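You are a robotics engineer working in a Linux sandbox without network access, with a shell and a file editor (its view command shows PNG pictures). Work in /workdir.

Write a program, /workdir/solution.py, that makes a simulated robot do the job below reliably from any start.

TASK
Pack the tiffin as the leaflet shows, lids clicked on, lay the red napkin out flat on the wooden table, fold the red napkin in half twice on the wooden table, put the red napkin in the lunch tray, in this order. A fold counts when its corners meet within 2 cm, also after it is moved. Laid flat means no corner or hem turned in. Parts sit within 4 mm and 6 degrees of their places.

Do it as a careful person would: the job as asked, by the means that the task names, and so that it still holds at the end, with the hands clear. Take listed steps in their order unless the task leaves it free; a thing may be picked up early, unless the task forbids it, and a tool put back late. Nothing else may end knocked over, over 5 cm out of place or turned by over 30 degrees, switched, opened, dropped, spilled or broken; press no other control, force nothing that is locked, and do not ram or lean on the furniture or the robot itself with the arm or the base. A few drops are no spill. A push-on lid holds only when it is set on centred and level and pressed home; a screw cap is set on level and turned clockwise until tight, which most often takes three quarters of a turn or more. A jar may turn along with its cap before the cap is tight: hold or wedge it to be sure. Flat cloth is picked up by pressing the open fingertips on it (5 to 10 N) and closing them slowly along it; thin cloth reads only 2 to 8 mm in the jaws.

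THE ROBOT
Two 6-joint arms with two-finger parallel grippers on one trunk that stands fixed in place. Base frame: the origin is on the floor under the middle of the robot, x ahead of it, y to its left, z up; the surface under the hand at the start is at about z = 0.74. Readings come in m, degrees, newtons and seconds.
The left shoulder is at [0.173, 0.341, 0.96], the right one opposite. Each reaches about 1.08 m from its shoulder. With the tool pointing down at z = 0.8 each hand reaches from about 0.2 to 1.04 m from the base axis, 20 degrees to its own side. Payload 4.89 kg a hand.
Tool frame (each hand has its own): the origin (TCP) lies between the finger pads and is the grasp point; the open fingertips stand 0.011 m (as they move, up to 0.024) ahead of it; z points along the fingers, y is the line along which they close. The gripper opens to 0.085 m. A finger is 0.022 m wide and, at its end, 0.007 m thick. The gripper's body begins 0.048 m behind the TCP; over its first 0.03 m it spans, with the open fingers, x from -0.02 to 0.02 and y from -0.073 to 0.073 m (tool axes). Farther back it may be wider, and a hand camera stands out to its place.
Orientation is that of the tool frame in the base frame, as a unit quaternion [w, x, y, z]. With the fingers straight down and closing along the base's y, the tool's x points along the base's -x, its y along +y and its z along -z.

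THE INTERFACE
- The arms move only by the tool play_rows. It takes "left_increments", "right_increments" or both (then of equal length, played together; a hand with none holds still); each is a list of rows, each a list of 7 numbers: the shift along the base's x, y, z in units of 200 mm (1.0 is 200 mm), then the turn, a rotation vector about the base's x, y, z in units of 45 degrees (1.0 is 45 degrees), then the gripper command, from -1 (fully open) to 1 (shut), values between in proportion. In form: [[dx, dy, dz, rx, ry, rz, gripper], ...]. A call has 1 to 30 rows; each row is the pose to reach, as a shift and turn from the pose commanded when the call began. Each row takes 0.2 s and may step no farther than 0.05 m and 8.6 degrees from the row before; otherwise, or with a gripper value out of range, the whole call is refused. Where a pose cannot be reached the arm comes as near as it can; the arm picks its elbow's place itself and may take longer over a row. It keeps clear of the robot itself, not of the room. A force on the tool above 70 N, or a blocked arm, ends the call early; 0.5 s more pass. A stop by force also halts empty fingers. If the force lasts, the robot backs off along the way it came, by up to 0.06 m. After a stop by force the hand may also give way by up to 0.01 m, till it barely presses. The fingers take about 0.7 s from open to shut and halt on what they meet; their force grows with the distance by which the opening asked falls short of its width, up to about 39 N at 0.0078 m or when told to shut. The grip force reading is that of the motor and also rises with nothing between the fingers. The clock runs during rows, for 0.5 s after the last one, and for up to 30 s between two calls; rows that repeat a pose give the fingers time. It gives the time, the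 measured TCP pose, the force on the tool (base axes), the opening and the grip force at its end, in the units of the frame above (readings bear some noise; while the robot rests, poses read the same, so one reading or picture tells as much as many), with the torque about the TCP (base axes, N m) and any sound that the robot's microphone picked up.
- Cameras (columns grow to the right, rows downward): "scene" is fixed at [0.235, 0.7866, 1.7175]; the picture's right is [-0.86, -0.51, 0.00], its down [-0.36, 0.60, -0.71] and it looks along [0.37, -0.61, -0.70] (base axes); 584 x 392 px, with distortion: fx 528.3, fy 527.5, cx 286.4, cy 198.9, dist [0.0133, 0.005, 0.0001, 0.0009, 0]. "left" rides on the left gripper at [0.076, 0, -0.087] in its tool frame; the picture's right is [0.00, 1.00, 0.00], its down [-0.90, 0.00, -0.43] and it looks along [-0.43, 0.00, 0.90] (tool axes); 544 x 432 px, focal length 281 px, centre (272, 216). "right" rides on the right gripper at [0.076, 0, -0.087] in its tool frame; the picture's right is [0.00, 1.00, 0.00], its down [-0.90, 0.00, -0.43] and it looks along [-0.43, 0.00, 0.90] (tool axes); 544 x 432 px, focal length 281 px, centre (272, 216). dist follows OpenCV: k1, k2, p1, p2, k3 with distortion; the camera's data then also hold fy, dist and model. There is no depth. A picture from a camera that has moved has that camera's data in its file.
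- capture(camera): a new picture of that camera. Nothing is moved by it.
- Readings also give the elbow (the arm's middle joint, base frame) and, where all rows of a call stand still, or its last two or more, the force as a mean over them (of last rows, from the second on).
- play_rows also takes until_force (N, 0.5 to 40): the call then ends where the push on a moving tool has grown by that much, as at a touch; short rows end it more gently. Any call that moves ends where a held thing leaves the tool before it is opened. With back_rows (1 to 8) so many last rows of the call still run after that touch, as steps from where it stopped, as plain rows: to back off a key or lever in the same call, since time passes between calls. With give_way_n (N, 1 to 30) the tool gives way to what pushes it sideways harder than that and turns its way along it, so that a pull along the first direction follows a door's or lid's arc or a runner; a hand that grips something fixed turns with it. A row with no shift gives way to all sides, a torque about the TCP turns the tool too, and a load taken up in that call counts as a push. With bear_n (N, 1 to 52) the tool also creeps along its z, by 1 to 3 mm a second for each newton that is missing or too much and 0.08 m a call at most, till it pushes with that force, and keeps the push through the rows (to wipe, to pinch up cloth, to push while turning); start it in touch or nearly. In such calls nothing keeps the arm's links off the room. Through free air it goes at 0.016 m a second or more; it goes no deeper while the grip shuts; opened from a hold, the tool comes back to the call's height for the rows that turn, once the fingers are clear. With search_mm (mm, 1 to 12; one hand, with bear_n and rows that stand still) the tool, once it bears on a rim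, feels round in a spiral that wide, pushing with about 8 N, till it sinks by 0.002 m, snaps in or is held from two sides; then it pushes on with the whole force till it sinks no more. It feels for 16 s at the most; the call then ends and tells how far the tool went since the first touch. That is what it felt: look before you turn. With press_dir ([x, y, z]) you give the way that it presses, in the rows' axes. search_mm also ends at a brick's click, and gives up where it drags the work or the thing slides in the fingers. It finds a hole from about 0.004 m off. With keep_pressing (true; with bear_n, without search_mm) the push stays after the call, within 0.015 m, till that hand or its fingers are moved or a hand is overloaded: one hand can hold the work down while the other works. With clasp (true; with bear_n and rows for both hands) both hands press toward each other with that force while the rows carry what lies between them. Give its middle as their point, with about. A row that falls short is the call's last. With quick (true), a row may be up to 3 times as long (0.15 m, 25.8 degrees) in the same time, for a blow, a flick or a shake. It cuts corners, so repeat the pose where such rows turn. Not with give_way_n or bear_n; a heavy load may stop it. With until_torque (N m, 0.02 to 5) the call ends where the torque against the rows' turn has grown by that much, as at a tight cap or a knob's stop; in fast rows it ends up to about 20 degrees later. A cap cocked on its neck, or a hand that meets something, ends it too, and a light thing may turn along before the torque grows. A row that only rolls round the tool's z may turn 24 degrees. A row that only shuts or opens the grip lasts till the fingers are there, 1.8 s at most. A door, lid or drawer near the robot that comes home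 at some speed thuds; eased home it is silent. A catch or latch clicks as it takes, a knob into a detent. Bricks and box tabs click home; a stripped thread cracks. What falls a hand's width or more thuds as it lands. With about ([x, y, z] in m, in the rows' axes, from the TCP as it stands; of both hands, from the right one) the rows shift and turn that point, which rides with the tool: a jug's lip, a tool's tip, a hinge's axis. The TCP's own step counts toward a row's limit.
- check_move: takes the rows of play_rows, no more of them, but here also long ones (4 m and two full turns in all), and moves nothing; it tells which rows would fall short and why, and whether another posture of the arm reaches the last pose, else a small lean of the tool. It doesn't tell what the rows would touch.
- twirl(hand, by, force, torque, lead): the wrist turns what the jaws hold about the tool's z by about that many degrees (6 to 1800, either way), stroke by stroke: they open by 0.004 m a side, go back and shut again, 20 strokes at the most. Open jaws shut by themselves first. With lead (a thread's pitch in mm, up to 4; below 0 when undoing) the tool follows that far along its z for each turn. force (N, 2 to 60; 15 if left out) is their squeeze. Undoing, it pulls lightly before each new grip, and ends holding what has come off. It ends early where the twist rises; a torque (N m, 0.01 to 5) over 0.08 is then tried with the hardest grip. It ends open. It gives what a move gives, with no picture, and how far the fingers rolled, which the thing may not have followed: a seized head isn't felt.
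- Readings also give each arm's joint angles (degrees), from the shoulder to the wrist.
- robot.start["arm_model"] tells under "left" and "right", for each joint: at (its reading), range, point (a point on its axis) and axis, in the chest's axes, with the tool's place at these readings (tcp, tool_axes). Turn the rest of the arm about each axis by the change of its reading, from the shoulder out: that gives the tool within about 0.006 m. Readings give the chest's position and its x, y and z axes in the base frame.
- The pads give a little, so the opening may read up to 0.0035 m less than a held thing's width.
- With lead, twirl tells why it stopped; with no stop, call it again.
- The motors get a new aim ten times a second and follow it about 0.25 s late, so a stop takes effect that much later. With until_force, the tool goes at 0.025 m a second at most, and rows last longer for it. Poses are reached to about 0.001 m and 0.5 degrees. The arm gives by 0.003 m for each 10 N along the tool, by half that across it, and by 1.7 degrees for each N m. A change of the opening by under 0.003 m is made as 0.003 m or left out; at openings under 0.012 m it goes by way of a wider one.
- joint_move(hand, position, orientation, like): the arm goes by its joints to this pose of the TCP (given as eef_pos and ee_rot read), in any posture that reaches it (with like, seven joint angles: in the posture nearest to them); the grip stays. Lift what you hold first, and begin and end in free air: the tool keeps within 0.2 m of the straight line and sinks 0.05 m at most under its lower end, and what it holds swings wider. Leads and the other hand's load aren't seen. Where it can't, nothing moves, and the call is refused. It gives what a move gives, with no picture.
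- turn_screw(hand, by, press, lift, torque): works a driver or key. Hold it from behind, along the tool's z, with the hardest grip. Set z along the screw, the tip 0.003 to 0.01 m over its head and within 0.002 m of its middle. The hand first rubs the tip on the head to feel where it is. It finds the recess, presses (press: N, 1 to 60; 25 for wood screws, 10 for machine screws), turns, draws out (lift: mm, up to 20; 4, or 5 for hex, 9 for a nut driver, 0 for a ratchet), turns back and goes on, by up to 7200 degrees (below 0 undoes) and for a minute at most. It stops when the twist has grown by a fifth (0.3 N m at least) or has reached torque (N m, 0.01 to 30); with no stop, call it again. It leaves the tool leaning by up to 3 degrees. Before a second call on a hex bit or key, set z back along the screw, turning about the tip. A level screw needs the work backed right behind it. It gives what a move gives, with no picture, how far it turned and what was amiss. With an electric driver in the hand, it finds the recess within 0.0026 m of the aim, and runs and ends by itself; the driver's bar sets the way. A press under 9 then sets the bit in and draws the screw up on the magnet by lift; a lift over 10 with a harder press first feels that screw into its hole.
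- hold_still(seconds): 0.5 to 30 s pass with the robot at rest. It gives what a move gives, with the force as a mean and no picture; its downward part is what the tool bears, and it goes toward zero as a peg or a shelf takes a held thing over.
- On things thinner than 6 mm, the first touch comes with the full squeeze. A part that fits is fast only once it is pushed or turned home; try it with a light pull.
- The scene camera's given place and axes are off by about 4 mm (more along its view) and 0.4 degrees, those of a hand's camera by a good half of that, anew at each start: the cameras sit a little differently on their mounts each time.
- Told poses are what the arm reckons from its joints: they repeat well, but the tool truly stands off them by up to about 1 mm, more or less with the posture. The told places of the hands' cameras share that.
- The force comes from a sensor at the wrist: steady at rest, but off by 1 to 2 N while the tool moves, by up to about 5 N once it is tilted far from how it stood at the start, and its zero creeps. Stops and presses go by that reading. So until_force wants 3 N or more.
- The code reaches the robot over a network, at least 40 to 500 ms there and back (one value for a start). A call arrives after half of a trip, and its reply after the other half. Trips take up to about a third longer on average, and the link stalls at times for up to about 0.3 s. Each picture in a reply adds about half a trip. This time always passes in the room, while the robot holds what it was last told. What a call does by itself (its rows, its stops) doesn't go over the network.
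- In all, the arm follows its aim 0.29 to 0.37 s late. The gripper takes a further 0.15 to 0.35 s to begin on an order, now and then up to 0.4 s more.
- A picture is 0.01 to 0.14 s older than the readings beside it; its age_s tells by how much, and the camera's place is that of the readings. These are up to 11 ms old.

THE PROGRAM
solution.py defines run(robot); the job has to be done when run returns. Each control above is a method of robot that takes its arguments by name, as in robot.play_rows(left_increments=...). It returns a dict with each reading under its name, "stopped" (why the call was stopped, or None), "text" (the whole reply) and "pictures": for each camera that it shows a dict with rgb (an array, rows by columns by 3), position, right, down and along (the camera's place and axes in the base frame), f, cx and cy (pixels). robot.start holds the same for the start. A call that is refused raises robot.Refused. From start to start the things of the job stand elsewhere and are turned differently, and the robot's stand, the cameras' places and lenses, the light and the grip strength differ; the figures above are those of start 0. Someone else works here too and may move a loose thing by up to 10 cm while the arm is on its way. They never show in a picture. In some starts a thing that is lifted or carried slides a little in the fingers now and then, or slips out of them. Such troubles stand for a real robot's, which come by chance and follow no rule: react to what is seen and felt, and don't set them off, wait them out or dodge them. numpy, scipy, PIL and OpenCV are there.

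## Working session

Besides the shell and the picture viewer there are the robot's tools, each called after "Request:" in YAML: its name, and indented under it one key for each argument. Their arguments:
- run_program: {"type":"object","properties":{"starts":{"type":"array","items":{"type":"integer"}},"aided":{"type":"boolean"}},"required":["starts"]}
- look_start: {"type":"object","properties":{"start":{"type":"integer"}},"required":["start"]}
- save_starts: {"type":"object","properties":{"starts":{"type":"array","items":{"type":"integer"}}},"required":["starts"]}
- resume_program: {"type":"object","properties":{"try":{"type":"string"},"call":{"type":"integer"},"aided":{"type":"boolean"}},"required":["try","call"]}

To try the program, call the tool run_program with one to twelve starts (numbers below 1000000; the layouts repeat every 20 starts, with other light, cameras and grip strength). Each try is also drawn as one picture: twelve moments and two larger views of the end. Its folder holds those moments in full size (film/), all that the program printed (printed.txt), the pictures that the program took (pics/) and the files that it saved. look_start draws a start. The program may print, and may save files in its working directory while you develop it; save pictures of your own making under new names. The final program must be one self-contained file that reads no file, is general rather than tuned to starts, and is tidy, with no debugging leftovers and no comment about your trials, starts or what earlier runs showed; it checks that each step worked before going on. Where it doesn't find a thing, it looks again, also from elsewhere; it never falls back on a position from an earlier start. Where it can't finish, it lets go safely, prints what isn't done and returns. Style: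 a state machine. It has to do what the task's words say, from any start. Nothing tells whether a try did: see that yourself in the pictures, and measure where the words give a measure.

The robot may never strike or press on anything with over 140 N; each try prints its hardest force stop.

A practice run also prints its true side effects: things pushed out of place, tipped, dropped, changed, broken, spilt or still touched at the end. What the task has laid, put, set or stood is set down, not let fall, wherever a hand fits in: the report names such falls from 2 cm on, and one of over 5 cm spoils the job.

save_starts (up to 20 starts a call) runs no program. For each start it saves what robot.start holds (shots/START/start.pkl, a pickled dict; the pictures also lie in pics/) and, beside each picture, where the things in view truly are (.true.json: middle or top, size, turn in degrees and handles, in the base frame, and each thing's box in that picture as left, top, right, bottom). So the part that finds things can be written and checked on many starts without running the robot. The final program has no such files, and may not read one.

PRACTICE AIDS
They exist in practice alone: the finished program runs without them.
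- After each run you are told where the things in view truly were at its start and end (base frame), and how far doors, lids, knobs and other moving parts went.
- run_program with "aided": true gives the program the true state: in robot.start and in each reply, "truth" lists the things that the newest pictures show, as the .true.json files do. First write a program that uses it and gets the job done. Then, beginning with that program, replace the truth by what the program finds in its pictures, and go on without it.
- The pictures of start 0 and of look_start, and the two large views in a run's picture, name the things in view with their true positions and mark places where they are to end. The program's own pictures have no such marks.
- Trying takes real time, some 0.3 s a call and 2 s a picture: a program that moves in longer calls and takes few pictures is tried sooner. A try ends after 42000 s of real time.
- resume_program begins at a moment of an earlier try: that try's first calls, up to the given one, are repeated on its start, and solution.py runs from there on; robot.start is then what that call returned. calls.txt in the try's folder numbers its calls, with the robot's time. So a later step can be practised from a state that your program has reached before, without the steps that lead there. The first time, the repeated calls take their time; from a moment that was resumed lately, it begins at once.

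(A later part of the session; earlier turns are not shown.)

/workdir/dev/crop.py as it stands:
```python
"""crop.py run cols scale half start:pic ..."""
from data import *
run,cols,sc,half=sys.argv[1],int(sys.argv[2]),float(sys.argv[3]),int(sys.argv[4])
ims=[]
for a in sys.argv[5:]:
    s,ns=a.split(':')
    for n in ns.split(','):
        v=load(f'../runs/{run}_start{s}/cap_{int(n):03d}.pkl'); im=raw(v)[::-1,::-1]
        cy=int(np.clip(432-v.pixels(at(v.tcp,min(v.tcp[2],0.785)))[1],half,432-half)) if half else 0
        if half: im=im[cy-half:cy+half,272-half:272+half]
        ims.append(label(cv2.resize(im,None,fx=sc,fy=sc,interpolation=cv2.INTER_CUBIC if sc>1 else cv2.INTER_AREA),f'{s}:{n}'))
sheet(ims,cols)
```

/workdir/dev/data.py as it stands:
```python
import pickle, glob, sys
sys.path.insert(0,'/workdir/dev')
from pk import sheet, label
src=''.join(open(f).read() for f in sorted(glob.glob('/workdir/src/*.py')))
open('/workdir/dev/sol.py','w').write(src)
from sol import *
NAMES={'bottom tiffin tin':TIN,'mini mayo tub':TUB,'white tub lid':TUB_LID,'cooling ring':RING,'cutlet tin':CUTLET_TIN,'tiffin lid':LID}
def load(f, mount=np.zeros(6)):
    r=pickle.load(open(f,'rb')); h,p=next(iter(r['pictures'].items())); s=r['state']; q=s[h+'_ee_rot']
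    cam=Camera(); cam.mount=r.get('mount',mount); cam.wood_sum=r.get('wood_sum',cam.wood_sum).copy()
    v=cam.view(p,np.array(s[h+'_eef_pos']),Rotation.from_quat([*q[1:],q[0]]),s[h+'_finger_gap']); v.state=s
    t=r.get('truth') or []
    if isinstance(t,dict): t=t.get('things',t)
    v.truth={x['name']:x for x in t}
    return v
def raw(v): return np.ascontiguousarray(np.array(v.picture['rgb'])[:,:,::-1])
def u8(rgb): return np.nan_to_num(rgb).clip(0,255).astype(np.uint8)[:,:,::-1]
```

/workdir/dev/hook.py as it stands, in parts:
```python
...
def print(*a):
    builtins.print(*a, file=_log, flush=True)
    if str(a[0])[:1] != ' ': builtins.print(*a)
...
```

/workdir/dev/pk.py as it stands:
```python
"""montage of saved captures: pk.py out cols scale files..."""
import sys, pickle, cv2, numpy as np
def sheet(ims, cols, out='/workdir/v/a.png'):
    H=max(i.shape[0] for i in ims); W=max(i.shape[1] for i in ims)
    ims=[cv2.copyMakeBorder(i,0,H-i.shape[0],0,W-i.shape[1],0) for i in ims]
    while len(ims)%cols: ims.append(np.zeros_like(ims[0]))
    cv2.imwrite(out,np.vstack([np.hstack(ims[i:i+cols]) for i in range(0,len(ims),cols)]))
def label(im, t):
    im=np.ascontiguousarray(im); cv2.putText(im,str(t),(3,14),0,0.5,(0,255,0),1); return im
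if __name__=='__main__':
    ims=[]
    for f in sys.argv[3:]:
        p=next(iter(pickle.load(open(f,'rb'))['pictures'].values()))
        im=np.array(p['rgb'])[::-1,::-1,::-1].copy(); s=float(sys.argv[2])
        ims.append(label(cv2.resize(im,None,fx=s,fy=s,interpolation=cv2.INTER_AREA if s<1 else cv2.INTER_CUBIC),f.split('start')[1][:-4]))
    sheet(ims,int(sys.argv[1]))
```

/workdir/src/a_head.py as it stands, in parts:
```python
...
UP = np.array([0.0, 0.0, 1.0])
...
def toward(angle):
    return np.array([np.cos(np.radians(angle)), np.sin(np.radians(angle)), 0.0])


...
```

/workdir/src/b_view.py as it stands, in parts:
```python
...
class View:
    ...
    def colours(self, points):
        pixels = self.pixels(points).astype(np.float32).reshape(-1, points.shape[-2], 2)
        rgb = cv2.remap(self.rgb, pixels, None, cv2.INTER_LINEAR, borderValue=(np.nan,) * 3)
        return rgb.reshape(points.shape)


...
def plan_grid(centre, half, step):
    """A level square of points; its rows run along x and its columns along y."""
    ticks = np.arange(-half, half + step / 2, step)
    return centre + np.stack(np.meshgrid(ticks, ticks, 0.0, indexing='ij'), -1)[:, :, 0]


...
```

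Request:
run_program:
  starts: [0,23,24,25,26,28,29,30,31,32,36,39]
  aided: true

```text
start 0: the program ran to its end; ended at 226 s after 148 calls; force stops 0; side effects: none; picture: runs/024_start0/film.png
truly, at the start (base frame, m): bottom tiffin tin middle [0.676, 0.269, 0.771], turned -90.0 degrees; mini mayo tub middle [0.575, 0.343, 0.762], turned 104.0 degrees; cooling ring middle [0.681, 0.401, 0.758], turned -90.0 degrees; cutlet tin middle [0.814, 0.269, 0.773], turned -90.0 degrees; white tub lid middle [0.556, 0.26, 0.755], turned -48.0 degrees; tiffin lid middle [0.814, 0.399, 0.765], turned -90.0 degrees; red napkin middle [0.734, 0.007, 0.754], its own corners [[0.901, 0.091, 0.741], [0.894, -0.089, 0.744], [0.569, -0.078, 0.741], [0.573, 0.087, 0.742]], 40% lying open; wooden table top [0.892, 0.005, 0.74], turned -90.0 degrees; lunch tray top [0.665, -0.324, 0.744], turned -89.0 degrees; lunch tray middle [0.665, -0.324, 0.749], turned -89.0 degrees
truly, at the end (base frame, m): bottom tiffin tin middle [0.676, 0.269, 0.771], turned -90.0 degrees; cutlet tin middle [0.676, 0.268, 0.812], turned -90.0 degrees; tiffin lid middle [0.676, 0.268, 0.847], turned -90.0 degrees; red napkin middle [0.734, 0.007, 0.754], its own corners [[0.901, 0.091, 0.741], [0.894, -0.089, 0.744], [0.569, -0.078, 0.741], [0.573, 0.087, 0.742]], 40% lying open; wooden table top [0.892, 0.005, 0.74], turned -90.0 degrees; lunch tray top [0.665, -0.324, 0.744], turned -89.0 degrees; tiffin board middle [0.706, 0.333, 0.744], turned -90.0 degrees; lunch tray middle [0.665, -0.324, 0.749], turned -89.0 degrees; tiffin leaflet middle [1.081, 0.125, 0.873], turned -90.0 degrees
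pack the tiffin: the cooling ring is not between the fingers
DONE 225.6

start 23: the program ran to its end; ended at 293 s after 170 calls; force stops 0; side effects: none; picture: runs/024_start23/film.png
truly, at the start (base frame, m): bottom tiffin tin middle [0.576, 0.169, 0.771], turned -90.0 degrees; mini mayo tub middle [0.46, 0.103, 0.76], turned 32.0 degrees; cooling ring middle [0.581, 0.301, 0.758], turned -90.0 degrees; cutlet tin middle [0.714, 0.169, 0.773], turned -90.0 degrees; white tub lid middle [0.443, 0.223, 0.755], turned 40.0 degrees; tiffin lid middle [0.714, 0.299, 0.765], turned -90.0 degrees; red napkin middle [0.634, -0.093, 0.754], its own corners [[0.801, -0.009, 0.741], [0.794, -0.189, 0.744], [0.469, -0.178, 0.741], [0.473, -0.013, 0.742]], 40% lying open; wooden table top [0.792, -0.095, 0.74], turned -90.0 degrees; lunch tray top [0.591, -0.423, 0.744], turned -90.0 degrees; tiffin board middle [0.606, 0.233, 0.744], turned -90.0 degrees; lunch tray middle [0.591, -0.423, 0.749], turned -90.0 degrees; tiffin leaflet middle [0.981, 0.025, 0.873], turned -90.0 degrees
truly, at the end (base frame, m): bottom tiffin tin middle [0.577, 0.169, 0.771], turned -90.0 degrees; cutlet tin middle [0.576, 0.169, 0.812], turned -90.0 degrees; tiffin lid middle [0.576, 0.169, 0.847], turned -90.0 degrees; red napkin middle [0.634, -0.093, 0.754], its own corners [[0.801, -0.009, 0.741], [0.794, -0.189, 0.744], [0.469, -0.178, 0.741], [0.473, -0.013, 0.742]], 40% lying open; wooden table top [0.792, -0.095, 0.74], turned -90.0 degrees; lunch tray top [0.591, -0.423, 0.744], turned -90.0 degrees; tiffin board middle [0.606, 0.233, 0.744], turned -90.0 degrees; lunch tray middle [0.591, -0.423, 0.749], turned -90.0 degrees; tiffin leaflet middle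 [0.981, 0.025, 0.873], turned -90.0 degrees
pack the tiffin: the cutlet tin does not go into its place
DONE 292.6

start 24: the program ran to its end; ended at 466 s after 240 calls; force stops 0; side effects: none; picture: runs/024_start24/film.png
truly, at the start (base frame, m): bottom tiffin tin middle [0.724, 0.169, 0.771], turned -91.0 degrees; mini mayo tub middle [0.609, 0.326, 0.762], turned 130.0 degrees; cooling ring middle [0.731, 0.301, 0.758], turned -91.0 degrees; cutlet tin middle [0.862, 0.166, 0.773], turned -91.0 degrees; white tub lid middle [0.597, 0.098, 0.751], turned -172.0 degrees; tiffin lid middle [0.864, 0.296, 0.765], turned -91.0 degrees; red napkin middle [0.784, -0.093, 0.754], its own corners [[0.951, -0.009, 0.741], [0.944, -0.188, 0.744], [0.619, -0.178, 0.741], [0.623, -0.013, 0.742]], 40% lying open; wooden table top [0.943, -0.095, 0.74], turned -90.0 degrees; lunch tray top [0.741, -0.423, 0.744], turned -90.0 degrees; lunch tray middle [0.741, -0.423, 0.749], turned -90.0 degrees
truly, at the end (base frame, m): bottom tiffin tin middle [0.724, 0.169, 0.771], turned -91.0 degrees; mini mayo tub middle [0.725, 0.169, 0.766], turned 130.0 degrees; cooling ring middle [0.731, 0.301, 0.758], turned -91.0 degrees; cutlet tin middle [0.862, 0.166, 0.773], turned -91.0 degrees; white tub lid middle [0.642, 0.237, 0.755], turned -174.0 degrees; tiffin lid middle [0.864, 0.296, 0.765], turned -91.0 degrees; red napkin middle [0.784, -0.093, 0.754], its own corners [[0.951, -0.009, 0.741], [0.944, -0.188, 0.744], [0.619, -0.178, 0.741], [0.623, -0.013, 0.742]], 40% lying open; wooden table top [0.943, -0.095, 0.74], turned -90.0 degrees; lunch tray top [0.741, -0.423, 0.744], turned -90.0 degrees; tiffin board middle [0.755, 0.232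, 0.744], turned -91.0 degrees; lunch tray middle [0.741, -0.423, 0.749], turned -90.0 degrees; tiffin leaflet middle [1.131, 0.025, 0.873], turned -90.0 degrees
pack the tiffin: the tub lid is not between the fingers
pack the tiffin: the tub lid has slipped
pack the tiffin: the tub lid is not between the fingers
pack the tiffin: the tub lid is not between the fingers
pack the tiffin: the tub lid has slipped
pack the tiffin: the tub lid is not between the fingers
pack the tiffin: the tub lid is not between the fingers
pack the tiffin: the tub lid is not between the fingers
pack the tiffin: the tub lid is not between the fingers
pack the tiffin: the tub lid is not between the fingers
pack the tiffin: the tub lid has slipped
pack the tiffin: the tub lid does not go into its place
Not done: pack the tiffin

start 25: the program ran to its end; ended at 290 s after 186 calls; force stops 0; side effects: none; picture: runs/024_start25/film.png
truly, at the start (base frame, m): bottom tiffin tin middle [0.726, 0.277, 0.771], turned -90.0 degrees; mini mayo tub middle [0.581, 0.424, 0.759], turned 161.0 degrees; cooling ring middle [0.731, 0.409, 0.758], turned -90.0 degrees; cutlet tin middle [0.864, 0.277, 0.773], turned -90.0 degrees; white tub lid middle [0.592, 0.307, 0.755], turned -14.0 degrees; tiffin lid middle [0.864, 0.407, 0.765], turned -90.0 degrees; red napkin middle [0.784, 0.007, 0.754], its own corners [[0.951, 0.091, 0.741], [0.944, -0.089, 0.744], [0.619, -0.078, 0.741], [0.623, 0.087, 0.742]], 40% lying open; wooden table top [0.942, 0.005, 0.74], turned -90.0 degrees; lunch tray middle [0.741, -0.323, 0.749], turned -90.0 degrees; tiffin board middle [0.756, 0.341, 0.744], turned -90.0 degrees
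truly, at the end (base frame, m): bottom tiffin tin middle [0.726, 0.277, 0.771], turned -90.0 degrees; cutlet tin middle [0.726, 0.276, 0.812], turned -90.0 degrees; tiffin lid middle [0.726, 0.276, 0.847], turned -90.0 degrees; red napkin middle [0.784, 0.007, 0.754], its own corners [[0.951, 0.091, 0.741], [0.944, -0.089, 0.744], [0.619, -0.078, 0.741], [0.623, 0.087, 0.742]], 40% lying open; wooden table top [0.942, 0.005, 0.74], turned -90.0 degrees; lunch tray top [0.741, -0.323, 0.744], turned -90.0 degrees; tiffin board middle [0.756, 0.341, 0.744], turned -90.0 degrees; lunch tray middle [0.741, -0.323, 0.749], turned -90.0 degrees; tiffin leaflet middle [1.131, 0.125, 0.873], turned -90.0 degrees
pack the tiffin: the tub lid does not go into its place
DONE 290.2

start 26: the program ran to its end; ended at 299 s after 164 calls; force stops 0; side effects: none; picture: runs/024_start26/film.png
truly, at the start (base frame, m): bottom tiffin tin middle [0.626, 0.219, 0.771], turned -90.0 degrees; mini mayo tub middle [0.507, 0.302, 0.762], turned -4.0 degrees; cooling ring middle [0.631, 0.351, 0.758], turned -90.0 degrees; cutlet tin middle [0.764, 0.219, 0.773], turned -90.0 degrees; white tub lid middle [0.507, 0.149, 0.752], turned -59.0 degrees; tiffin lid middle [0.764, 0.349, 0.765], turned -90.0 degrees; red napkin middle [0.684, -0.043, 0.754], its own corners [[0.851, 0.041, 0.741], [0.844, -0.138, 0.744], [0.519, -0.128, 0.741], [0.523, 0.037, 0.742]], 40% lying open; wooden table top [0.843, -0.045, 0.74], turned -90.0 degrees; lunch tray top [0.641, -0.373, 0.744], turned -90.0 degrees; tiffin board middle [0.656, 0.283, 0.744], turned -90.0 degrees; lunch tray middle [0.641, -0.373, 0.749], turned -90.0 degrees
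truly, at the end (base frame, m): bottom tiffin tin middle [0.627, 0.219, 0.771], turned -90.0 degrees; cutlet tin middle [0.627, 0.22, 0.812], turned -90.0 degrees; tiffin lid middle [0.627, 0.22, 0.847], turned -88.0 degrees; red napkin middle [0.684, -0.043, 0.754], its own corners [[0.851, 0.041, 0.741], [0.844, -0.138, 0.744], [0.519, -0.128, 0.741], [0.523, 0.037, 0.742]], 40% lying open; wooden table top [0.843, -0.045, 0.74], turned -90.0 degrees; lunch tray top [0.641, -0.373, 0.744], turned -90.0 degrees; tiffin board middle [0.656, 0.283, 0.744], turned -90.0 degrees; lunch tray middle [0.641, -0.373, 0.749], turned -90.0 degrees; tiffin leaflet middle [1.031, 0.075, 0.873], turned -90.0 degrees
pack the tiffin: the tiffin lid is not between the fingers
DONE 299.0

start 28: the program ran to its end; ended at 304 s after 161 calls; force stops 0; side effects: none; picture: runs/024_start28/film.png
truly, at the start (base frame, m): bottom tiffin tin middle [0.626, 0.169, 0.771], turned -90.0 degrees; mini mayo tub middle [0.48, 0.306, 0.759], turned 49.0 degrees; cooling ring middle [0.631, 0.301, 0.758], turned -90.0 degrees; cutlet tin middle [0.764, 0.169, 0.773], turned -90.0 degrees; white tub lid middle [0.511, 0.089, 0.751], turned 173.0 degrees; tiffin lid middle [0.764, 0.299, 0.765], turned -90.0 degrees; red napkin middle [0.684, -0.093, 0.754], its own corners [[0.851, -0.009, 0.741], [0.844, -0.189, 0.744], [0.519, -0.178, 0.741], [0.523, -0.013, 0.742]], 40% lying open; wooden table top [0.842, -0.095, 0.74], turned -90.0 degrees; lunch tray top [0.641, -0.423, 0.744], turned -90.0 degrees; lunch tray middle [0.641, -0.423, 0.749], turned -90.0 degrees; tiffin board middle [0.656, 0.233, 0.744], turned -90.0 degrees
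truly, at the end (base frame, m): bottom tiffin tin middle [0.627, 0.169, 0.771], turned -90.0 degrees; cutlet tin middle [0.627, 0.169, 0.812], turned -90.0 degrees; tiffin lid middle [0.627, 0.169, 0.847], turned -90.0 degrees; red napkin middle [0.684, -0.093, 0.754], its own corners [[0.851, -0.009, 0.741], [0.844, -0.189, 0.744], [0.519, -0.178, 0.741], [0.523, -0.013, 0.742]], 40% lying open; wooden table top [0.842, -0.095, 0.74], turned -90.0 degrees; lunch tray top [0.641, -0.423, 0.744], turned -90.0 degrees; tiffin board middle [0.656, 0.233, 0.744], turned -90.0 degrees; lunch tray middle [0.641, -0.423, 0.749], turned -90.0 degrees; tiffin leaflet middle [1.031, 0.025, 0.873], turned -90.0 degrees
DONE 303.6

start 29: the program ran to its end; ended at 268 s after 154 calls; force stops 0; side effects: none; picture: runs/024_start29/film.png
truly, at the start (base frame, m): bottom tiffin tin middle [0.526, 0.319, 0.771], turned -90.0 degrees; mini mayo tub middle [0.425, 0.401, 0.762], turned -75.0 degrees; cooling ring middle [0.531, 0.451, 0.758], turned -90.0 degrees; cutlet tin middle [0.664, 0.319, 0.773], turned -90.0 degrees; white tub lid middle [0.389, 0.257, 0.751], turned -57.0 degrees; tiffin lid middle [0.664, 0.449, 0.765], turned -90.0 degrees; red napkin middle [0.584, 0.057, 0.754], its own corners [[0.751, 0.141, 0.741], [0.744, -0.039, 0.744], [0.419, -0.028, 0.741], [0.423, 0.137, 0.742]], 40% lying open; wooden table top [0.742, 0.055, 0.74], turned -90.0 degrees; lunch tray top [0.541, -0.273, 0.744], turned -90.0 degrees; tiffin board middle [0.556, 0.383, 0.744], turned -90.0 degrees; lunch tray middle [0.541, -0.273, 0.749], turned -90.0 degrees; tiffin leaflet middle [0.931, 0.175, 0.873], turned -90.0 degrees
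truly, at the end (base frame, m): bottom tiffin tin middle [0.527, 0.319, 0.771], turned -90.0 degrees; cutlet tin middle [0.526, 0.319, 0.812], turned -90.0 degrees; tiffin lid middle [0.526, 0.319, 0.847], turned -90.0 degrees; red napkin middle [0.584, 0.057, 0.754], its own corners [[0.751, 0.141, 0.741], [0.744, -0.039, 0.744], [0.419, -0.028, 0.741], [0.423, 0.137, 0.742]], 40% lying open; wooden table top [0.742, 0.055, 0.74], turned -90.0 degrees; lunch tray top [0.541, -0.273, 0.744], turned -90.0 degrees; tiffin board middle [0.556, 0.383, 0.744], turned -90.0 degrees; lunch tray middle [0.541, -0.273, 0.749], turned -90.0 degrees; tiffin leaflet middle [0.931, 0.175, 0.873], turned -90.0 degrees
DONE 267.9

start 30: the program ran to its end; ended at 253 s after 160 calls; force stops 0; side effects: none; picture: runs/024_start30/film.png
truly, at the start (base frame, m): bottom tiffin tin middle [0.607, 0.177, 0.768], turned 86.0 degrees; mini mayo tub middle [0.529, 0.448, 0.76], turned 50.0 degrees; cooling ring middle [0.679, 0.405, 0.758], turned -89.0 degrees; cutlet tin middle [0.813, 0.274, 0.773], turned -89.0 degrees; white tub lid middle [0.575, 0.286, 0.755], turned -89.0 degrees; tiffin lid middle [0.812, 0.404, 0.765], turned -89.0 degrees; red napkin middle [0.734, 0.007, 0.754], its own corners [[0.901, 0.091, 0.741], [0.894, -0.088, 0.744], [0.569, -0.078, 0.741], [0.573, 0.087, 0.742]], 40% lying open; wooden table top [0.892, 0.005, 0.74], turned -90.0 degrees; lunch tray top [0.691, -0.323, 0.744], turned -90.0 degrees; lunch tray middle [0.691, -0.323, 0.749], turned -90.0 degrees; tiffin board middle [0.705, 0.337, 0.744], turned -89.0 degrees
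truly, at the end (base frame, m): bottom tiffin tin middle [0.677, 0.272, 0.771], turned 86.0 degrees; tiffin lid middle [0.677, 0.272, 0.847], turned -86.0 degrees; red napkin middle [0.734, 0.007, 0.754], its own corners [[0.901, 0.091, 0.741], [0.894, -0.088, 0.744], [0.569, -0.078, 0.741], [0.573, 0.087, 0.742]], 40% lying open; wooden table top [0.892, 0.005, 0.74], turned -90.0 degrees; lunch tray top [0.691, -0.323, 0.744], turned -90.0 degrees; tiffin board middle [0.705, 0.337, 0.744], turned -89.0 degrees; lunch tray middle [0.691, -0.323, 0.749], turned -90.0 degrees; tiffin leaflet middle [1.081, 0.125, 0.873], turned -90.0 degrees
DONE 253.5

start 31: the program ran to its end; ended at 334 s after 166 calls; force stops 0; side effects: none; picture: runs/024_start31/film.png
truly, at the start (base frame, m): bottom tiffin tin middle [0.577, 0.216, 0.771], turned -87.0 degrees; mini mayo tub middle [0.472, 0.372, 0.762], turned -89.0 degrees; cooling ring middle [0.576, 0.348, 0.758], turned -87.0 degrees; cutlet tin middle [0.715, 0.223, 0.773], turned -87.0 degrees; white tub lid middle [0.438, 0.252, 0.754], turned 176.0 degrees; tiffin lid middle [0.709, 0.353, 0.765], turned -87.0 degrees; red napkin middle [0.634, -0.043, 0.754], its own corners [[0.801, 0.041, 0.741], [0.794, -0.139, 0.744], [0.469, -0.128, 0.741], [0.473, 0.037, 0.742]], 40% lying open; wooden table top [0.792, -0.045, 0.74], turned -90.0 degrees; lunch tray top [0.591, -0.373, 0.744], turned -90.0 degrees; tiffin board middle [0.604, 0.282, 0.744], turned -87.0 degrees; lunch tray middle [0.591, -0.373, 0.749], turned -90.0 degrees
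truly, at the end (base frame, m): bottom tiffin tin middle [0.578, 0.216, 0.771], turned -87.0 degrees; cutlet tin middle [0.578, 0.216, 0.812], turned -87.0 degrees; tiffin lid middle [0.578, 0.216, 0.847], turned -87.0 degrees; red napkin middle [0.634, -0.043, 0.754], its own corners [[0.801, 0.041, 0.741], [0.794, -0.139, 0.744], [0.469, -0.128, 0.741], [0.473, 0.037, 0.742]], 40% lying open; wooden table top [0.792, -0.045, 0.74], turned -90.0 degrees; lunch tray top [0.591, -0.373, 0.744], turned -90.0 degrees; tiffin board middle [0.604, 0.282, 0.744], turned -87.0 degrees; lunch tray middle [0.591, -0.373, 0.749], turned -90.0 degrees; tiffin leaflet middle [0.981, 0.075, 0.873], turned -90.0 degrees
pack the tiffin: the cutlet tin has slipped
DONE 333.2

start 32: the program ran to its end; ended at 323 s after 204 calls; force stops 0; side effects: none; picture: runs/024_start32/film.png
truly, at the start (base frame, m): bottom tiffin tin middle [0.626, 0.319, 0.771], turned -90.0 degrees; mini mayo tub middle [0.482, 0.408, 0.76], turned -43.0 degrees; cooling ring middle [0.631, 0.451, 0.758], turned -90.0 degrees; cutlet tin middle [0.764, 0.319, 0.773], turned -90.0 degrees; white tub lid middle [0.526, 0.333, 0.755], turned -90.0 degrees; tiffin lid middle [0.764, 0.449, 0.765], turned -90.0 degrees; red napkin middle [0.684, 0.057, 0.754], its own corners [[0.851, 0.141, 0.741], [0.844, -0.039, 0.744], [0.519, -0.028, 0.741], [0.523, 0.137, 0.742]], 40% lying open; wooden table top [0.842, 0.055, 0.74], turned -90.0 degrees; lunch tray top [0.641, -0.273, 0.744], turned -90.0 degrees; lunch tray middle [0.641, -0.273, 0.749], turned -90.0 degrees; tiffin board middle [0.656, 0.383, 0.744], turned -90.0 degrees
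truly, at the end (base frame, m): bottom tiffin tin middle [0.626, 0.319, 0.771], turned -90.0 degrees; cutlet tin middle [0.625, 0.319, 0.812], turned -93.0 degrees; tiffin lid middle [0.625, 0.319, 0.847], turned -90.0 degrees; red napkin middle [0.684, 0.057, 0.754], its own corners [[0.851, 0.141, 0.741], [0.844, -0.039, 0.744], [0.519, -0.028, 0.741], [0.523, 0.137, 0.742]], 40% lying open; wooden table top [0.842, 0.055, 0.74], turned -90.0 degrees; lunch tray top [0.641, -0.273, 0.744], turned -90.0 degrees; tiffin board middle [0.656, 0.383, 0.744], turned -90.0 degrees; lunch tray middle [0.641, -0.273, 0.749], turned -90.0 degrees; tiffin leaflet middle [1.031, 0.175, 0.873], turned -90.0 degrees
pack the tiffin: the tub lid does not go into its place
pack the tiffin: the cutlet tin is not between the fingers
pack the tiffin: the cutlet tin has slipped
DONE 323.0

start 36: the program ran to its end; ended at 254 s after 163 calls; force stops 0; side effects: none; picture: runs/024_start36/film.png
truly, at the start (base frame, m): bottom tiffin tin middle [0.599, 0.126, 0.771], turned -49.0 degrees; mini mayo tub middle [0.543, 0.335, 0.762], turned -146.0 degrees; cooling ring middle [0.681, 0.301, 0.758], turned -90.0 degrees; cutlet tin middle [0.814, 0.169, 0.773], turned -90.0 degrees; white tub lid middle [0.556, 0.25, 0.755], turned 65.0 degrees; tiffin lid middle [0.814, 0.299, 0.765], turned -90.0 degrees; red napkin middle [0.734, -0.093, 0.754], its own corners [[0.901, -0.009, 0.741], [0.894, -0.189, 0.744], [0.569, -0.178, 0.741], [0.573, -0.013, 0.742]], 40% lying open; wooden table top [0.892, -0.095, 0.74], turned -90.0 degrees; lunch tray top [0.691, -0.423, 0.744], turned -90.0 degrees; tiffin board middle [0.706, 0.233, 0.744], turned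 -90.0 degrees; lunch tray middle [0.691, -0.423, 0.749], turned -90.0 degrees
truly, at the end (base frame, m): bottom tiffin tin middle [0.635, 0.182, 0.771], turned -50.0 degrees; cutlet tin middle [0.634, 0.182, 0.812], turned -90.0 degrees; tiffin lid middle [0.634, 0.182, 0.847], turned -91.0 degrees; red napkin middle [0.734, -0.093, 0.754], its own corners [[0.901, -0.009, 0.741], [0.894, -0.189, 0.744], [0.569, -0.178, 0.741], [0.573, -0.013, 0.742]], 40% lying open; wooden table top [0.892, -0.095, 0.74], turned -90.0 degrees; lunch tray top [0.691, -0.423, 0.744], turned -90.0 degrees; tiffin board middle [0.706, 0.233, 0.744], turned -90.0 degrees; lunch tray middle [0.691, -0.423, 0.749], turned -90.0 degrees
pack the tiffin: the tiffin lid is not between the fingers
DONE 253.6

start 39: the program ran to its end; ended at 278 s after 174 calls; force stops 0; side effects: none; picture: runs/024_start39/film.png
truly, at the start (base frame, m): bottom tiffin tin middle [0.576, 0.169, 0.771], turned -90.0 degrees; mini mayo tub middle [0.449, 0.321, 0.762], turned 167.0 degrees; cooling ring middle [0.581, 0.301, 0.758], turned -90.0 degrees; cutlet tin middle [0.714, 0.169, 0.773], turned -90.0 degrees; white tub lid middle [0.444, 0.11, 0.752], turned -18.0 degrees; tiffin lid middle [0.714, 0.299, 0.765], turned -90.0 degrees; red napkin middle [0.634, -0.093, 0.754], its own corners [[0.801, -0.009, 0.741], [0.794, -0.189, 0.744], [0.469, -0.178, 0.741], [0.473, -0.013, 0.742]], 40% lying open; wooden table top [0.792, -0.095, 0.74], turned -90.0 degrees; lunch tray top [0.591, -0.423, 0.744], turned -90.0 degrees; lunch tray middle [0.591, -0.423, 0.749], turned -90.0 degrees; tiffin board middle [0.606, 0.233, 0.744], turned -90.0 degrees; tiffin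 leaflet middle [0.981, 0.025, 0.873], turned -90.0 degrees
truly, at the end (base frame, m): bottom tiffin tin middle [0.577, 0.169, 0.771], turned -90.0 degrees; cutlet tin middle [0.577, 0.168, 0.812], turned -89.0 degrees; tiffin lid middle [0.577, 0.168, 0.847], turned -90.0 degrees; red napkin middle [0.634, -0.093, 0.754], its own corners [[0.801, -0.009, 0.741], [0.794, -0.189, 0.744], [0.469, -0.178, 0.741], [0.473, -0.013, 0.742]], 40% lying open; wooden table top [0.792, -0.095, 0.74], turned -90.0 degrees; lunch tray top [0.591, -0.423, 0.744], turned -90.0 degrees; tiffin board middle [0.606, 0.233, 0.744], turned -90.0 degrees; lunch tray middle [0.591, -0.423, 0.749], turned -90.0 degrees; tiffin leaflet middle [0.981, 0.025, 0.873], turned -90.0 degrees
pack the tiffin: the cutlet tin has slipped
DONE 277.9
```

```bash
cd /workdir && grep "tub lid\|pic" runs/024_start24/log.txt | cut -c1-130 | sed -n 22,50p; for s in 23 25 31 32 39; do echo == $s; grep -v "pic" runs/024_start$s/log.txt | grep -B6 "does not go\|has slipped" | grep -v "t=.*[0-9]    $" | cut -c1-150; done
```

```text
  pic 19 left
  pic 20 left
  pic 21 left
  pic 22 left
  pic 23 left
  pic 24 left
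  measure tub lid [587.2  42.8 754.4] tilt 3.2 share 0.93 ERR [-0.5 -0.4  0.6] truetilt 0
  pic 25 left
  follow [-1.4  0.  -0.6] tub lid [585.8  42.8 753.8] tilt 0.4 share 0.92 ERR [-2.2 -0.1  0. ] truetilt 0
  pic 26 left
  follow [-2.1  0.3  0.2] tub lid [721.8 169.2 821.9] tilt 0.2 share 0.80 ERR [-2.1  0.2  1.1] truetilt 0
pack the tiffin: the tub lid has slipped
  pic 27 left
  pic 28 left
  pic 29 left
  pic 30 left
  measure tub lid [641.1 237.4 761.9] tilt 7.2 share 0.62 ERR [ 0.2 -0.4  0.1] truetilt 0
  pic 31 left
  follow [-1.7 -0.6 -0.4] tub lid [639.4 236.8 761.5] tilt 6.8 share 0.38 ERR [-1.5 -1.  -0.3] truetilt 0
pack the tiffin: the tub lid is not between the fingers
  pic 32 left
  pic 33 left
  pic 34 left
  pic 35 left
  measure tub lid [640.9 237.2 762.5] tilt 5.4 share 0.75 ERR [ 0.1 -0.4  0.7] truetilt 0
  pic 36 left
  follow [-3.7  1.1  0.3] tub lid [637.2 238.3 762.8] tilt 5.1 share 0.63 ERR [-3.6  0.8  1. ] truetilt 0
pack the tiffin: the tub lid is not between the fingers
  pic 37 left
== 23
  follow [ 0.4 -0.8 -1.4] cutlet tin [577.  274.2 856.9] tilt 0.1 share 0.85 ERR [-0.   0.1 -0.1] truetilt 0
  follow [ 0.3 -0.1 -0.4] bottom tin [576.  169.4 793.6] tilt 0.1 share 0.84 ERR [ 0.   0.3 -0.4] truetilt 0
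      t=191.9 l p=[0.5766, 0.1188, 0.8463] e=[ 0.4 -0.2 11.9] F=[0.5, -0.1, -2.6] g=0.0041/22.0 {'until_force': 4.0}   row 8 (left hand): the force on
   short 3.8 True
pack the tiffin: the cutlet tin does not go into its place
== 25
  follow [-1.1  0.2 -0. ] tub lid [725.3 276.8 821.7] tilt 0.3 share 0.89 ERR [-1.7  0.8 -0.1] truetilt 0
  follow [-0.6  0.4  0.2] bottom tin [725.7 277.3 794.2] tilt 0.3 share 0.85 ERR [-0.3  0.2  0.2] truetilt 0
      t=128.0 l p=[0.7262, 0.2769, 0.8017] e=[ 0.2  0.  12.2] F=[0.6, -0.9, -0.5] g=0.0508/17.1 {'until_force': 4.0}   row 14 (left hand): the force o
   short 4.2 True
pack the tiffin: the tub lid does not go into its place
== 31
      t=212.4 l p=[0.7146, 0.1736, 0.8044] e=[-0.1  0.2  0.4] F=[-0.3, 0.1, 0.5] g=0.022/0.0 {'until_force': 4.0}   
  follow [ 0.6 -0.5 -0.1] cutlet tin [715.2 223.4 797.9] tilt 0.3 share 0.76 ERR [ 0.1  0.4 -0.1] truetilt 0
  follow [ 1.8 -3.4 -0.7] cutlet tin [579.8 318.6 857.7] tilt 0.3 share 0.36 ERR [ 1.7 -1.4  0.7] truetilt 1
pack the tiffin: the cutlet tin has slipped
== 32
  follow [-0.8 -0.2  0.1] tub lid [624.9 319.3 821.9] tilt 0.2 share 0.89 ERR [-1.   0.3  0.1] truetilt 0
  follow [-0.1 -0.1  0.1] bottom tin [625.8 319.2 794.1] tilt 0.1 share 0.84 ERR [-0.2  0.2  0.1] truetilt 0
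      t=107.1 l p=[0.6269, 0.3195, 0.8015] e=[ 0.7  0.2 12.6] F=[0.1, -0.2, -0.4] g=0.0515/18.3 {'until_force': 4.0}   row 13 (left hand): the force o
   short 4.6 True
pack the tiffin: the tub lid does not go into its place
--
      t=226.0 l p=[0.7369, 0.2803, 0.804] e=[ 0.6 -0.8  0. ] F=[-0.6, -0.6, 0.4] g=0.022/0.0 {'until_force': 4.0}   
  follow [-0.5 -0.6  0.2] cutlet tin [735.8 331.  798.2] tilt 0.1 share 0.89 ERR [-0.2  0.   0.2] truetilt 0
  follow [-1.3 -3.8 -0.7] cutlet tin [626.3 420.2 857. ] tilt 0.5 share 0.36 ERR [-1.8 -3.   4. ] truetilt 1
pack the tiffin: the cutlet tin has slipped
== 39
      t=179.4 l p=[0.7144, 0.1176, 0.804] e=[-0.5 -0.3  0. ] F=[0.0, 0.1, 0.4] g=0.0223/0.0 {'until_force': 4.0}   
  follow [-0.5 -0.  -0.5] cutlet tin [714.4 168.4 797.5] tilt 0.2 share 0.68 ERR [ 0.4 -0.7 -0.5] truetilt 0
  follow [ 1.4 -2.  -1.4] cutlet tin [578.2 271.4 856.4] tilt 0.3 share 0.48 ERR [ 2.  -1.6 -0.6] truetilt 1
pack the tiffin: the cutlet tin has slipped
```

```bash
cd /workdir/dev && python3 crop.py 024 3 1.6 130 24:29,30,31,36,25,26; grep -h "mount" ../runs/024_start*/log.txt | cut -c1-130; grep -h "follow.*tub lid" ../runs/024_start*/log.txt | grep -o "ERR.*" | tr -d '\n' | sed 's/ERR//g; s/truetilt/t/g' | cut -c1-1500
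```

```text
  mount [ 0.6 -2.1  2.3 -0.3  0.3  0.1] cutlet tin [814.1 269.2 798.1] tilt 0.6 share 0.76 ERR [0.4 0.1 0.1] truetilt 0
  mount [ 3.3 -0.3 -3.5 -0.1  1.   0.3] cutlet tin [713.6 169.5 797.9] tilt 0.3 share 0.77 ERR [-0.5  0.6 -0.1] truetilt 0
  mount [ 3.  -1.6 -0.1  0.4  0.8  0.3] cutlet tin [862.  165.5 798. ] tilt 0.4 share 0.72 ERR [-0.1 -0.5  0. ] truetilt 0
  mount [ 2.   1.  -0.3 -1.2  0.3 -0.1] cutlet tin [864.1 276.8 798. ] tilt 0.7 share 0.77 ERR [ 0.3 -0.4 -0. ] truetilt 0
  mount [-0.7  1.7  0.5 -1.1  0.   0.1] cutlet tin [763.8 219.3 798. ] tilt 0.3 share 0.73 ERR [-0.3  0.4 -0. ] truetilt 0
  mount [ 2.2  0.9  3.2 -0.1  0.6  0.1] cutlet tin [763.9 168.6 798.1] tilt 0.2 share 0.72 ERR [-0.2 -0.3  0.1] truetilt 0
  mount [ 0.1  0.  -4.2 -0.5  0.6  0.3] cutlet tin [664.  318.9 797.9] tilt 0.1 share 0.79 ERR [ 0.  -0.1 -0.1] truetilt 0
  mount [ 1.7 -0.9 -1.4  0.1  0.5  0.2] cutlet tin [812.9 274.5 798. ] tilt 0.4 share 0.72 ERR [-0.3  0.4 -0. ] truetilt 0
  mount [ 2.6  2.8  7.1 -1.4  0.3  0.1] cutlet tin [714.7 224.  798.2] tilt 0.2 share 0.81 ERR [-0.4  1.   0.2] truetilt 0
  mount [ 0.3 -0.8  0.9 -0.7  0.1 -0. ] cutlet tin [764.  319.6 798. ] tilt 0.1 share 0.71 ERR [0.  0.7 0. ] truetilt 0
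  mount [ 0.8  1.2  1.3 -0.6 -0.3 -0.2] cutlet tin [814.1 170.1 798. ] tilt 0.1 share 0.78 ERR [0.1 1.1 0. ] truetilt 0
  mount [ 0.8  0.9  1.3 -0.8  0.1  0. ] cutlet tin [714.7 168.4 798. ] tilt 0.2 share 0.76 ERR [ 0.7 -0.5  0. ] truetilt 0
 [-0.8 -0.1 -0.3] t 0 [-1.2 -0.  -0.5] t 0 [-1.8  0.2 -0.3] t 0 [-1.6  0.5 -0.9] t 0 [ 8.8 51.3  4.8] t 0 [-2.2 -0.1  0. ] t 0 [-2.1  0.2  1.1] t 0 [-1.5 -1.  -0.3] t 0 [-3.6  0.8  1. ] t 0 [-1.9 -0.3  0.2] t 0 [-2.7  0.5  0.8] t 0 [-3.2  0.2  1. ] t 0 [-2.8  0.4  0.7] t 0 [-2.9  0.2  0.5] t 0 [-3.5  0.6  1.2] t 0 [-2.6  0.3  1.1] t 0 [-1.3 -0.2  0.2] t 0 [-2.3 -0.2  0.2] t 0 [-1.7 -0.2  0.1] t 0 [-1.7 -0.2  0.3] t 0 [-2.1  0.2 -1.2] t 0 [-1.8  0.1 -0.2] t 0 [-1.7  0.8 -0.1] t 0 [-1.5 -0.2 -0.3] t 0 [-0.9  0.3  0.2] t 0 [-1.  -0.2 -0.9] t 12 [-1.6  0.5 -0.6] t 0 [-1.5  0.6 -0. ] t 0 [-0.5 -0.  -0.3] t 10 [-0.9  0.3 -0.5] t 0 [-0.8  0.3 -0.9] t 0 [-1.4 -0.5 -0.2] t 10 [-1.7 -0.1 -0.4] t 0 [-1.1 -0.2 -0.1] t 0 [-1.7  0.2 -0.4] t 0 [-1.4  0.4 -0.8] t 0 [-2.2 -0.   0.4] t 18 [-1.6 -0.3 -0.7] t 0 [-0.3  0.2 -1.1] t 0 [-1.2  0.3 -0.2] t 0 [-1.   0.3  0.1] t 0 [-1.2  0.2 -0.4] t 0 [-1.1 -0.4 -1.2] t 0 [-1.2  0.5 -0.5] t 0 [-1.3  1.1 -0.1] t 0 [ 0.5 -0.5 -1.6] t 11 [-0.   0.1 -0.6] t 0 [-0.3 -0.1 -0.1] t 0
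```

View /workdir/v/a.png

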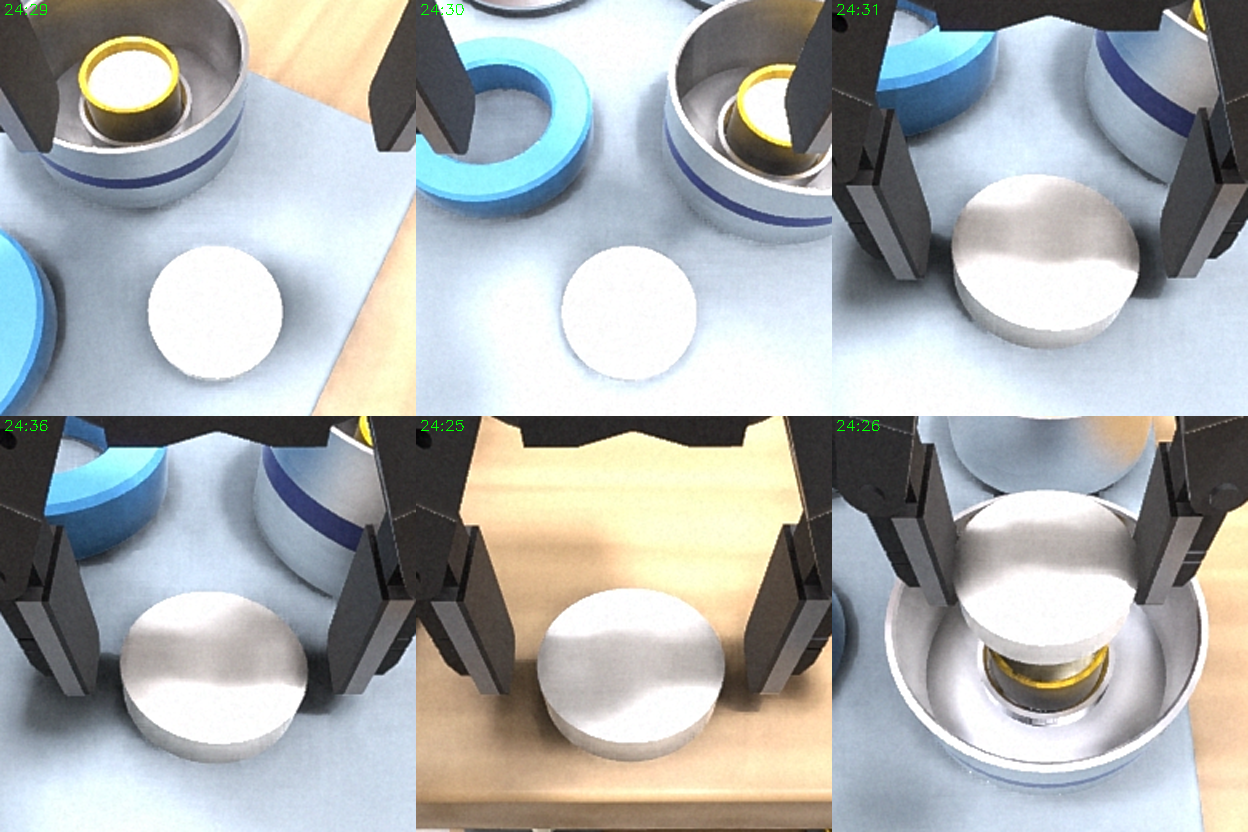

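```bash
cd /workdir/dev && cat > t5.py <<'E'
from data import *
ims=[]
for f,n,h,R in [('024_start24/cap_025','white tub lid',.0068,.026),('024_start24/cap_026','white tub lid',.0068,.026),('024_start0/cap_018','white tub lid',.0068,.026),('024_start0/cap_019','white tub lid',.0068,.026),('022_start0/cap_035','cutlet tin',.025,.052),('022_start0/cap_033','cutlet tin',.025,.052)]:
    v=load(f'../runs/{f}.pkl'); t=v.truth[n]; c=np.array(t['centre'])+h*UP; print(t, v.tcp)
    st=R*1.25/200
    g=plan_grid(c,R*1.25,st); im=np.ascontiguousarray(u8(v.colours(g))[::-1,::-1])
    for r in (R,R-0.002):
        for a in range(0,360,15): cv2.circle(im,tuple((200+r/st*toward(a)[:2]).astype(int)),1,(0,0,255),-1)
    ims.append(label(im,f[4:]))
sheet(ims,3)
E
python3 t5.py
```

```text
{'name': 'white tub lid', 'centre': [0.588, 0.043, 0.747], 'size': [0.052, 0.052, 0.014], 'yaw': -175.0, 'tilt': 0, 'foot_top_z': [0.74, 0.753]} [0.5872 0.0429 0.7657]
{'name': 'white tub lid', 'centre': [0.724, 0.169, 0.814], 'size': [0.052, 0.052, 0.014], 'yaw': -175.0, 'tilt': 0, 'foot_top_z': [0.807, 0.821]} [0.7239 0.1688 0.8322]
{'name': 'white tub lid', 'centre': [0.556, 0.26, 0.755], 'size': [0.052, 0.052, 0.014], 'yaw': -48.0, 'tilt': 0, 'foot_top_z': [0.748, 0.761]} [0.5551 0.2608 0.7724]
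{'name': 'white tub lid', 'centre': [0.676, 0.269, 0.815], 'size': [0.052, 0.052, 0.014], 'yaw': -49.0, 'tilt': 0, 'foot_top_z': [0.808, 0.821]} [0.6747 0.2692 0.832 ]
{'name': 'cutlet tin', 'centre': [0.676, 0.269, 0.835], 'size': [0.104, 0.104, 0.05], 'yaw': -91.0, 'tilt': 0, 'foot_top_z': [0.81, 0.86]} [0.6762 0.219  0.8659]
{'name': 'cutlet tin', 'centre': [0.814, 0.269, 0.773], 'size': [0.104, 0.104, 0.05], 'yaw': -90.0, 'tilt': 0, 'foot_top_z': [0.748, 0.798]} [0.8444 0.2697 0.8782]
```

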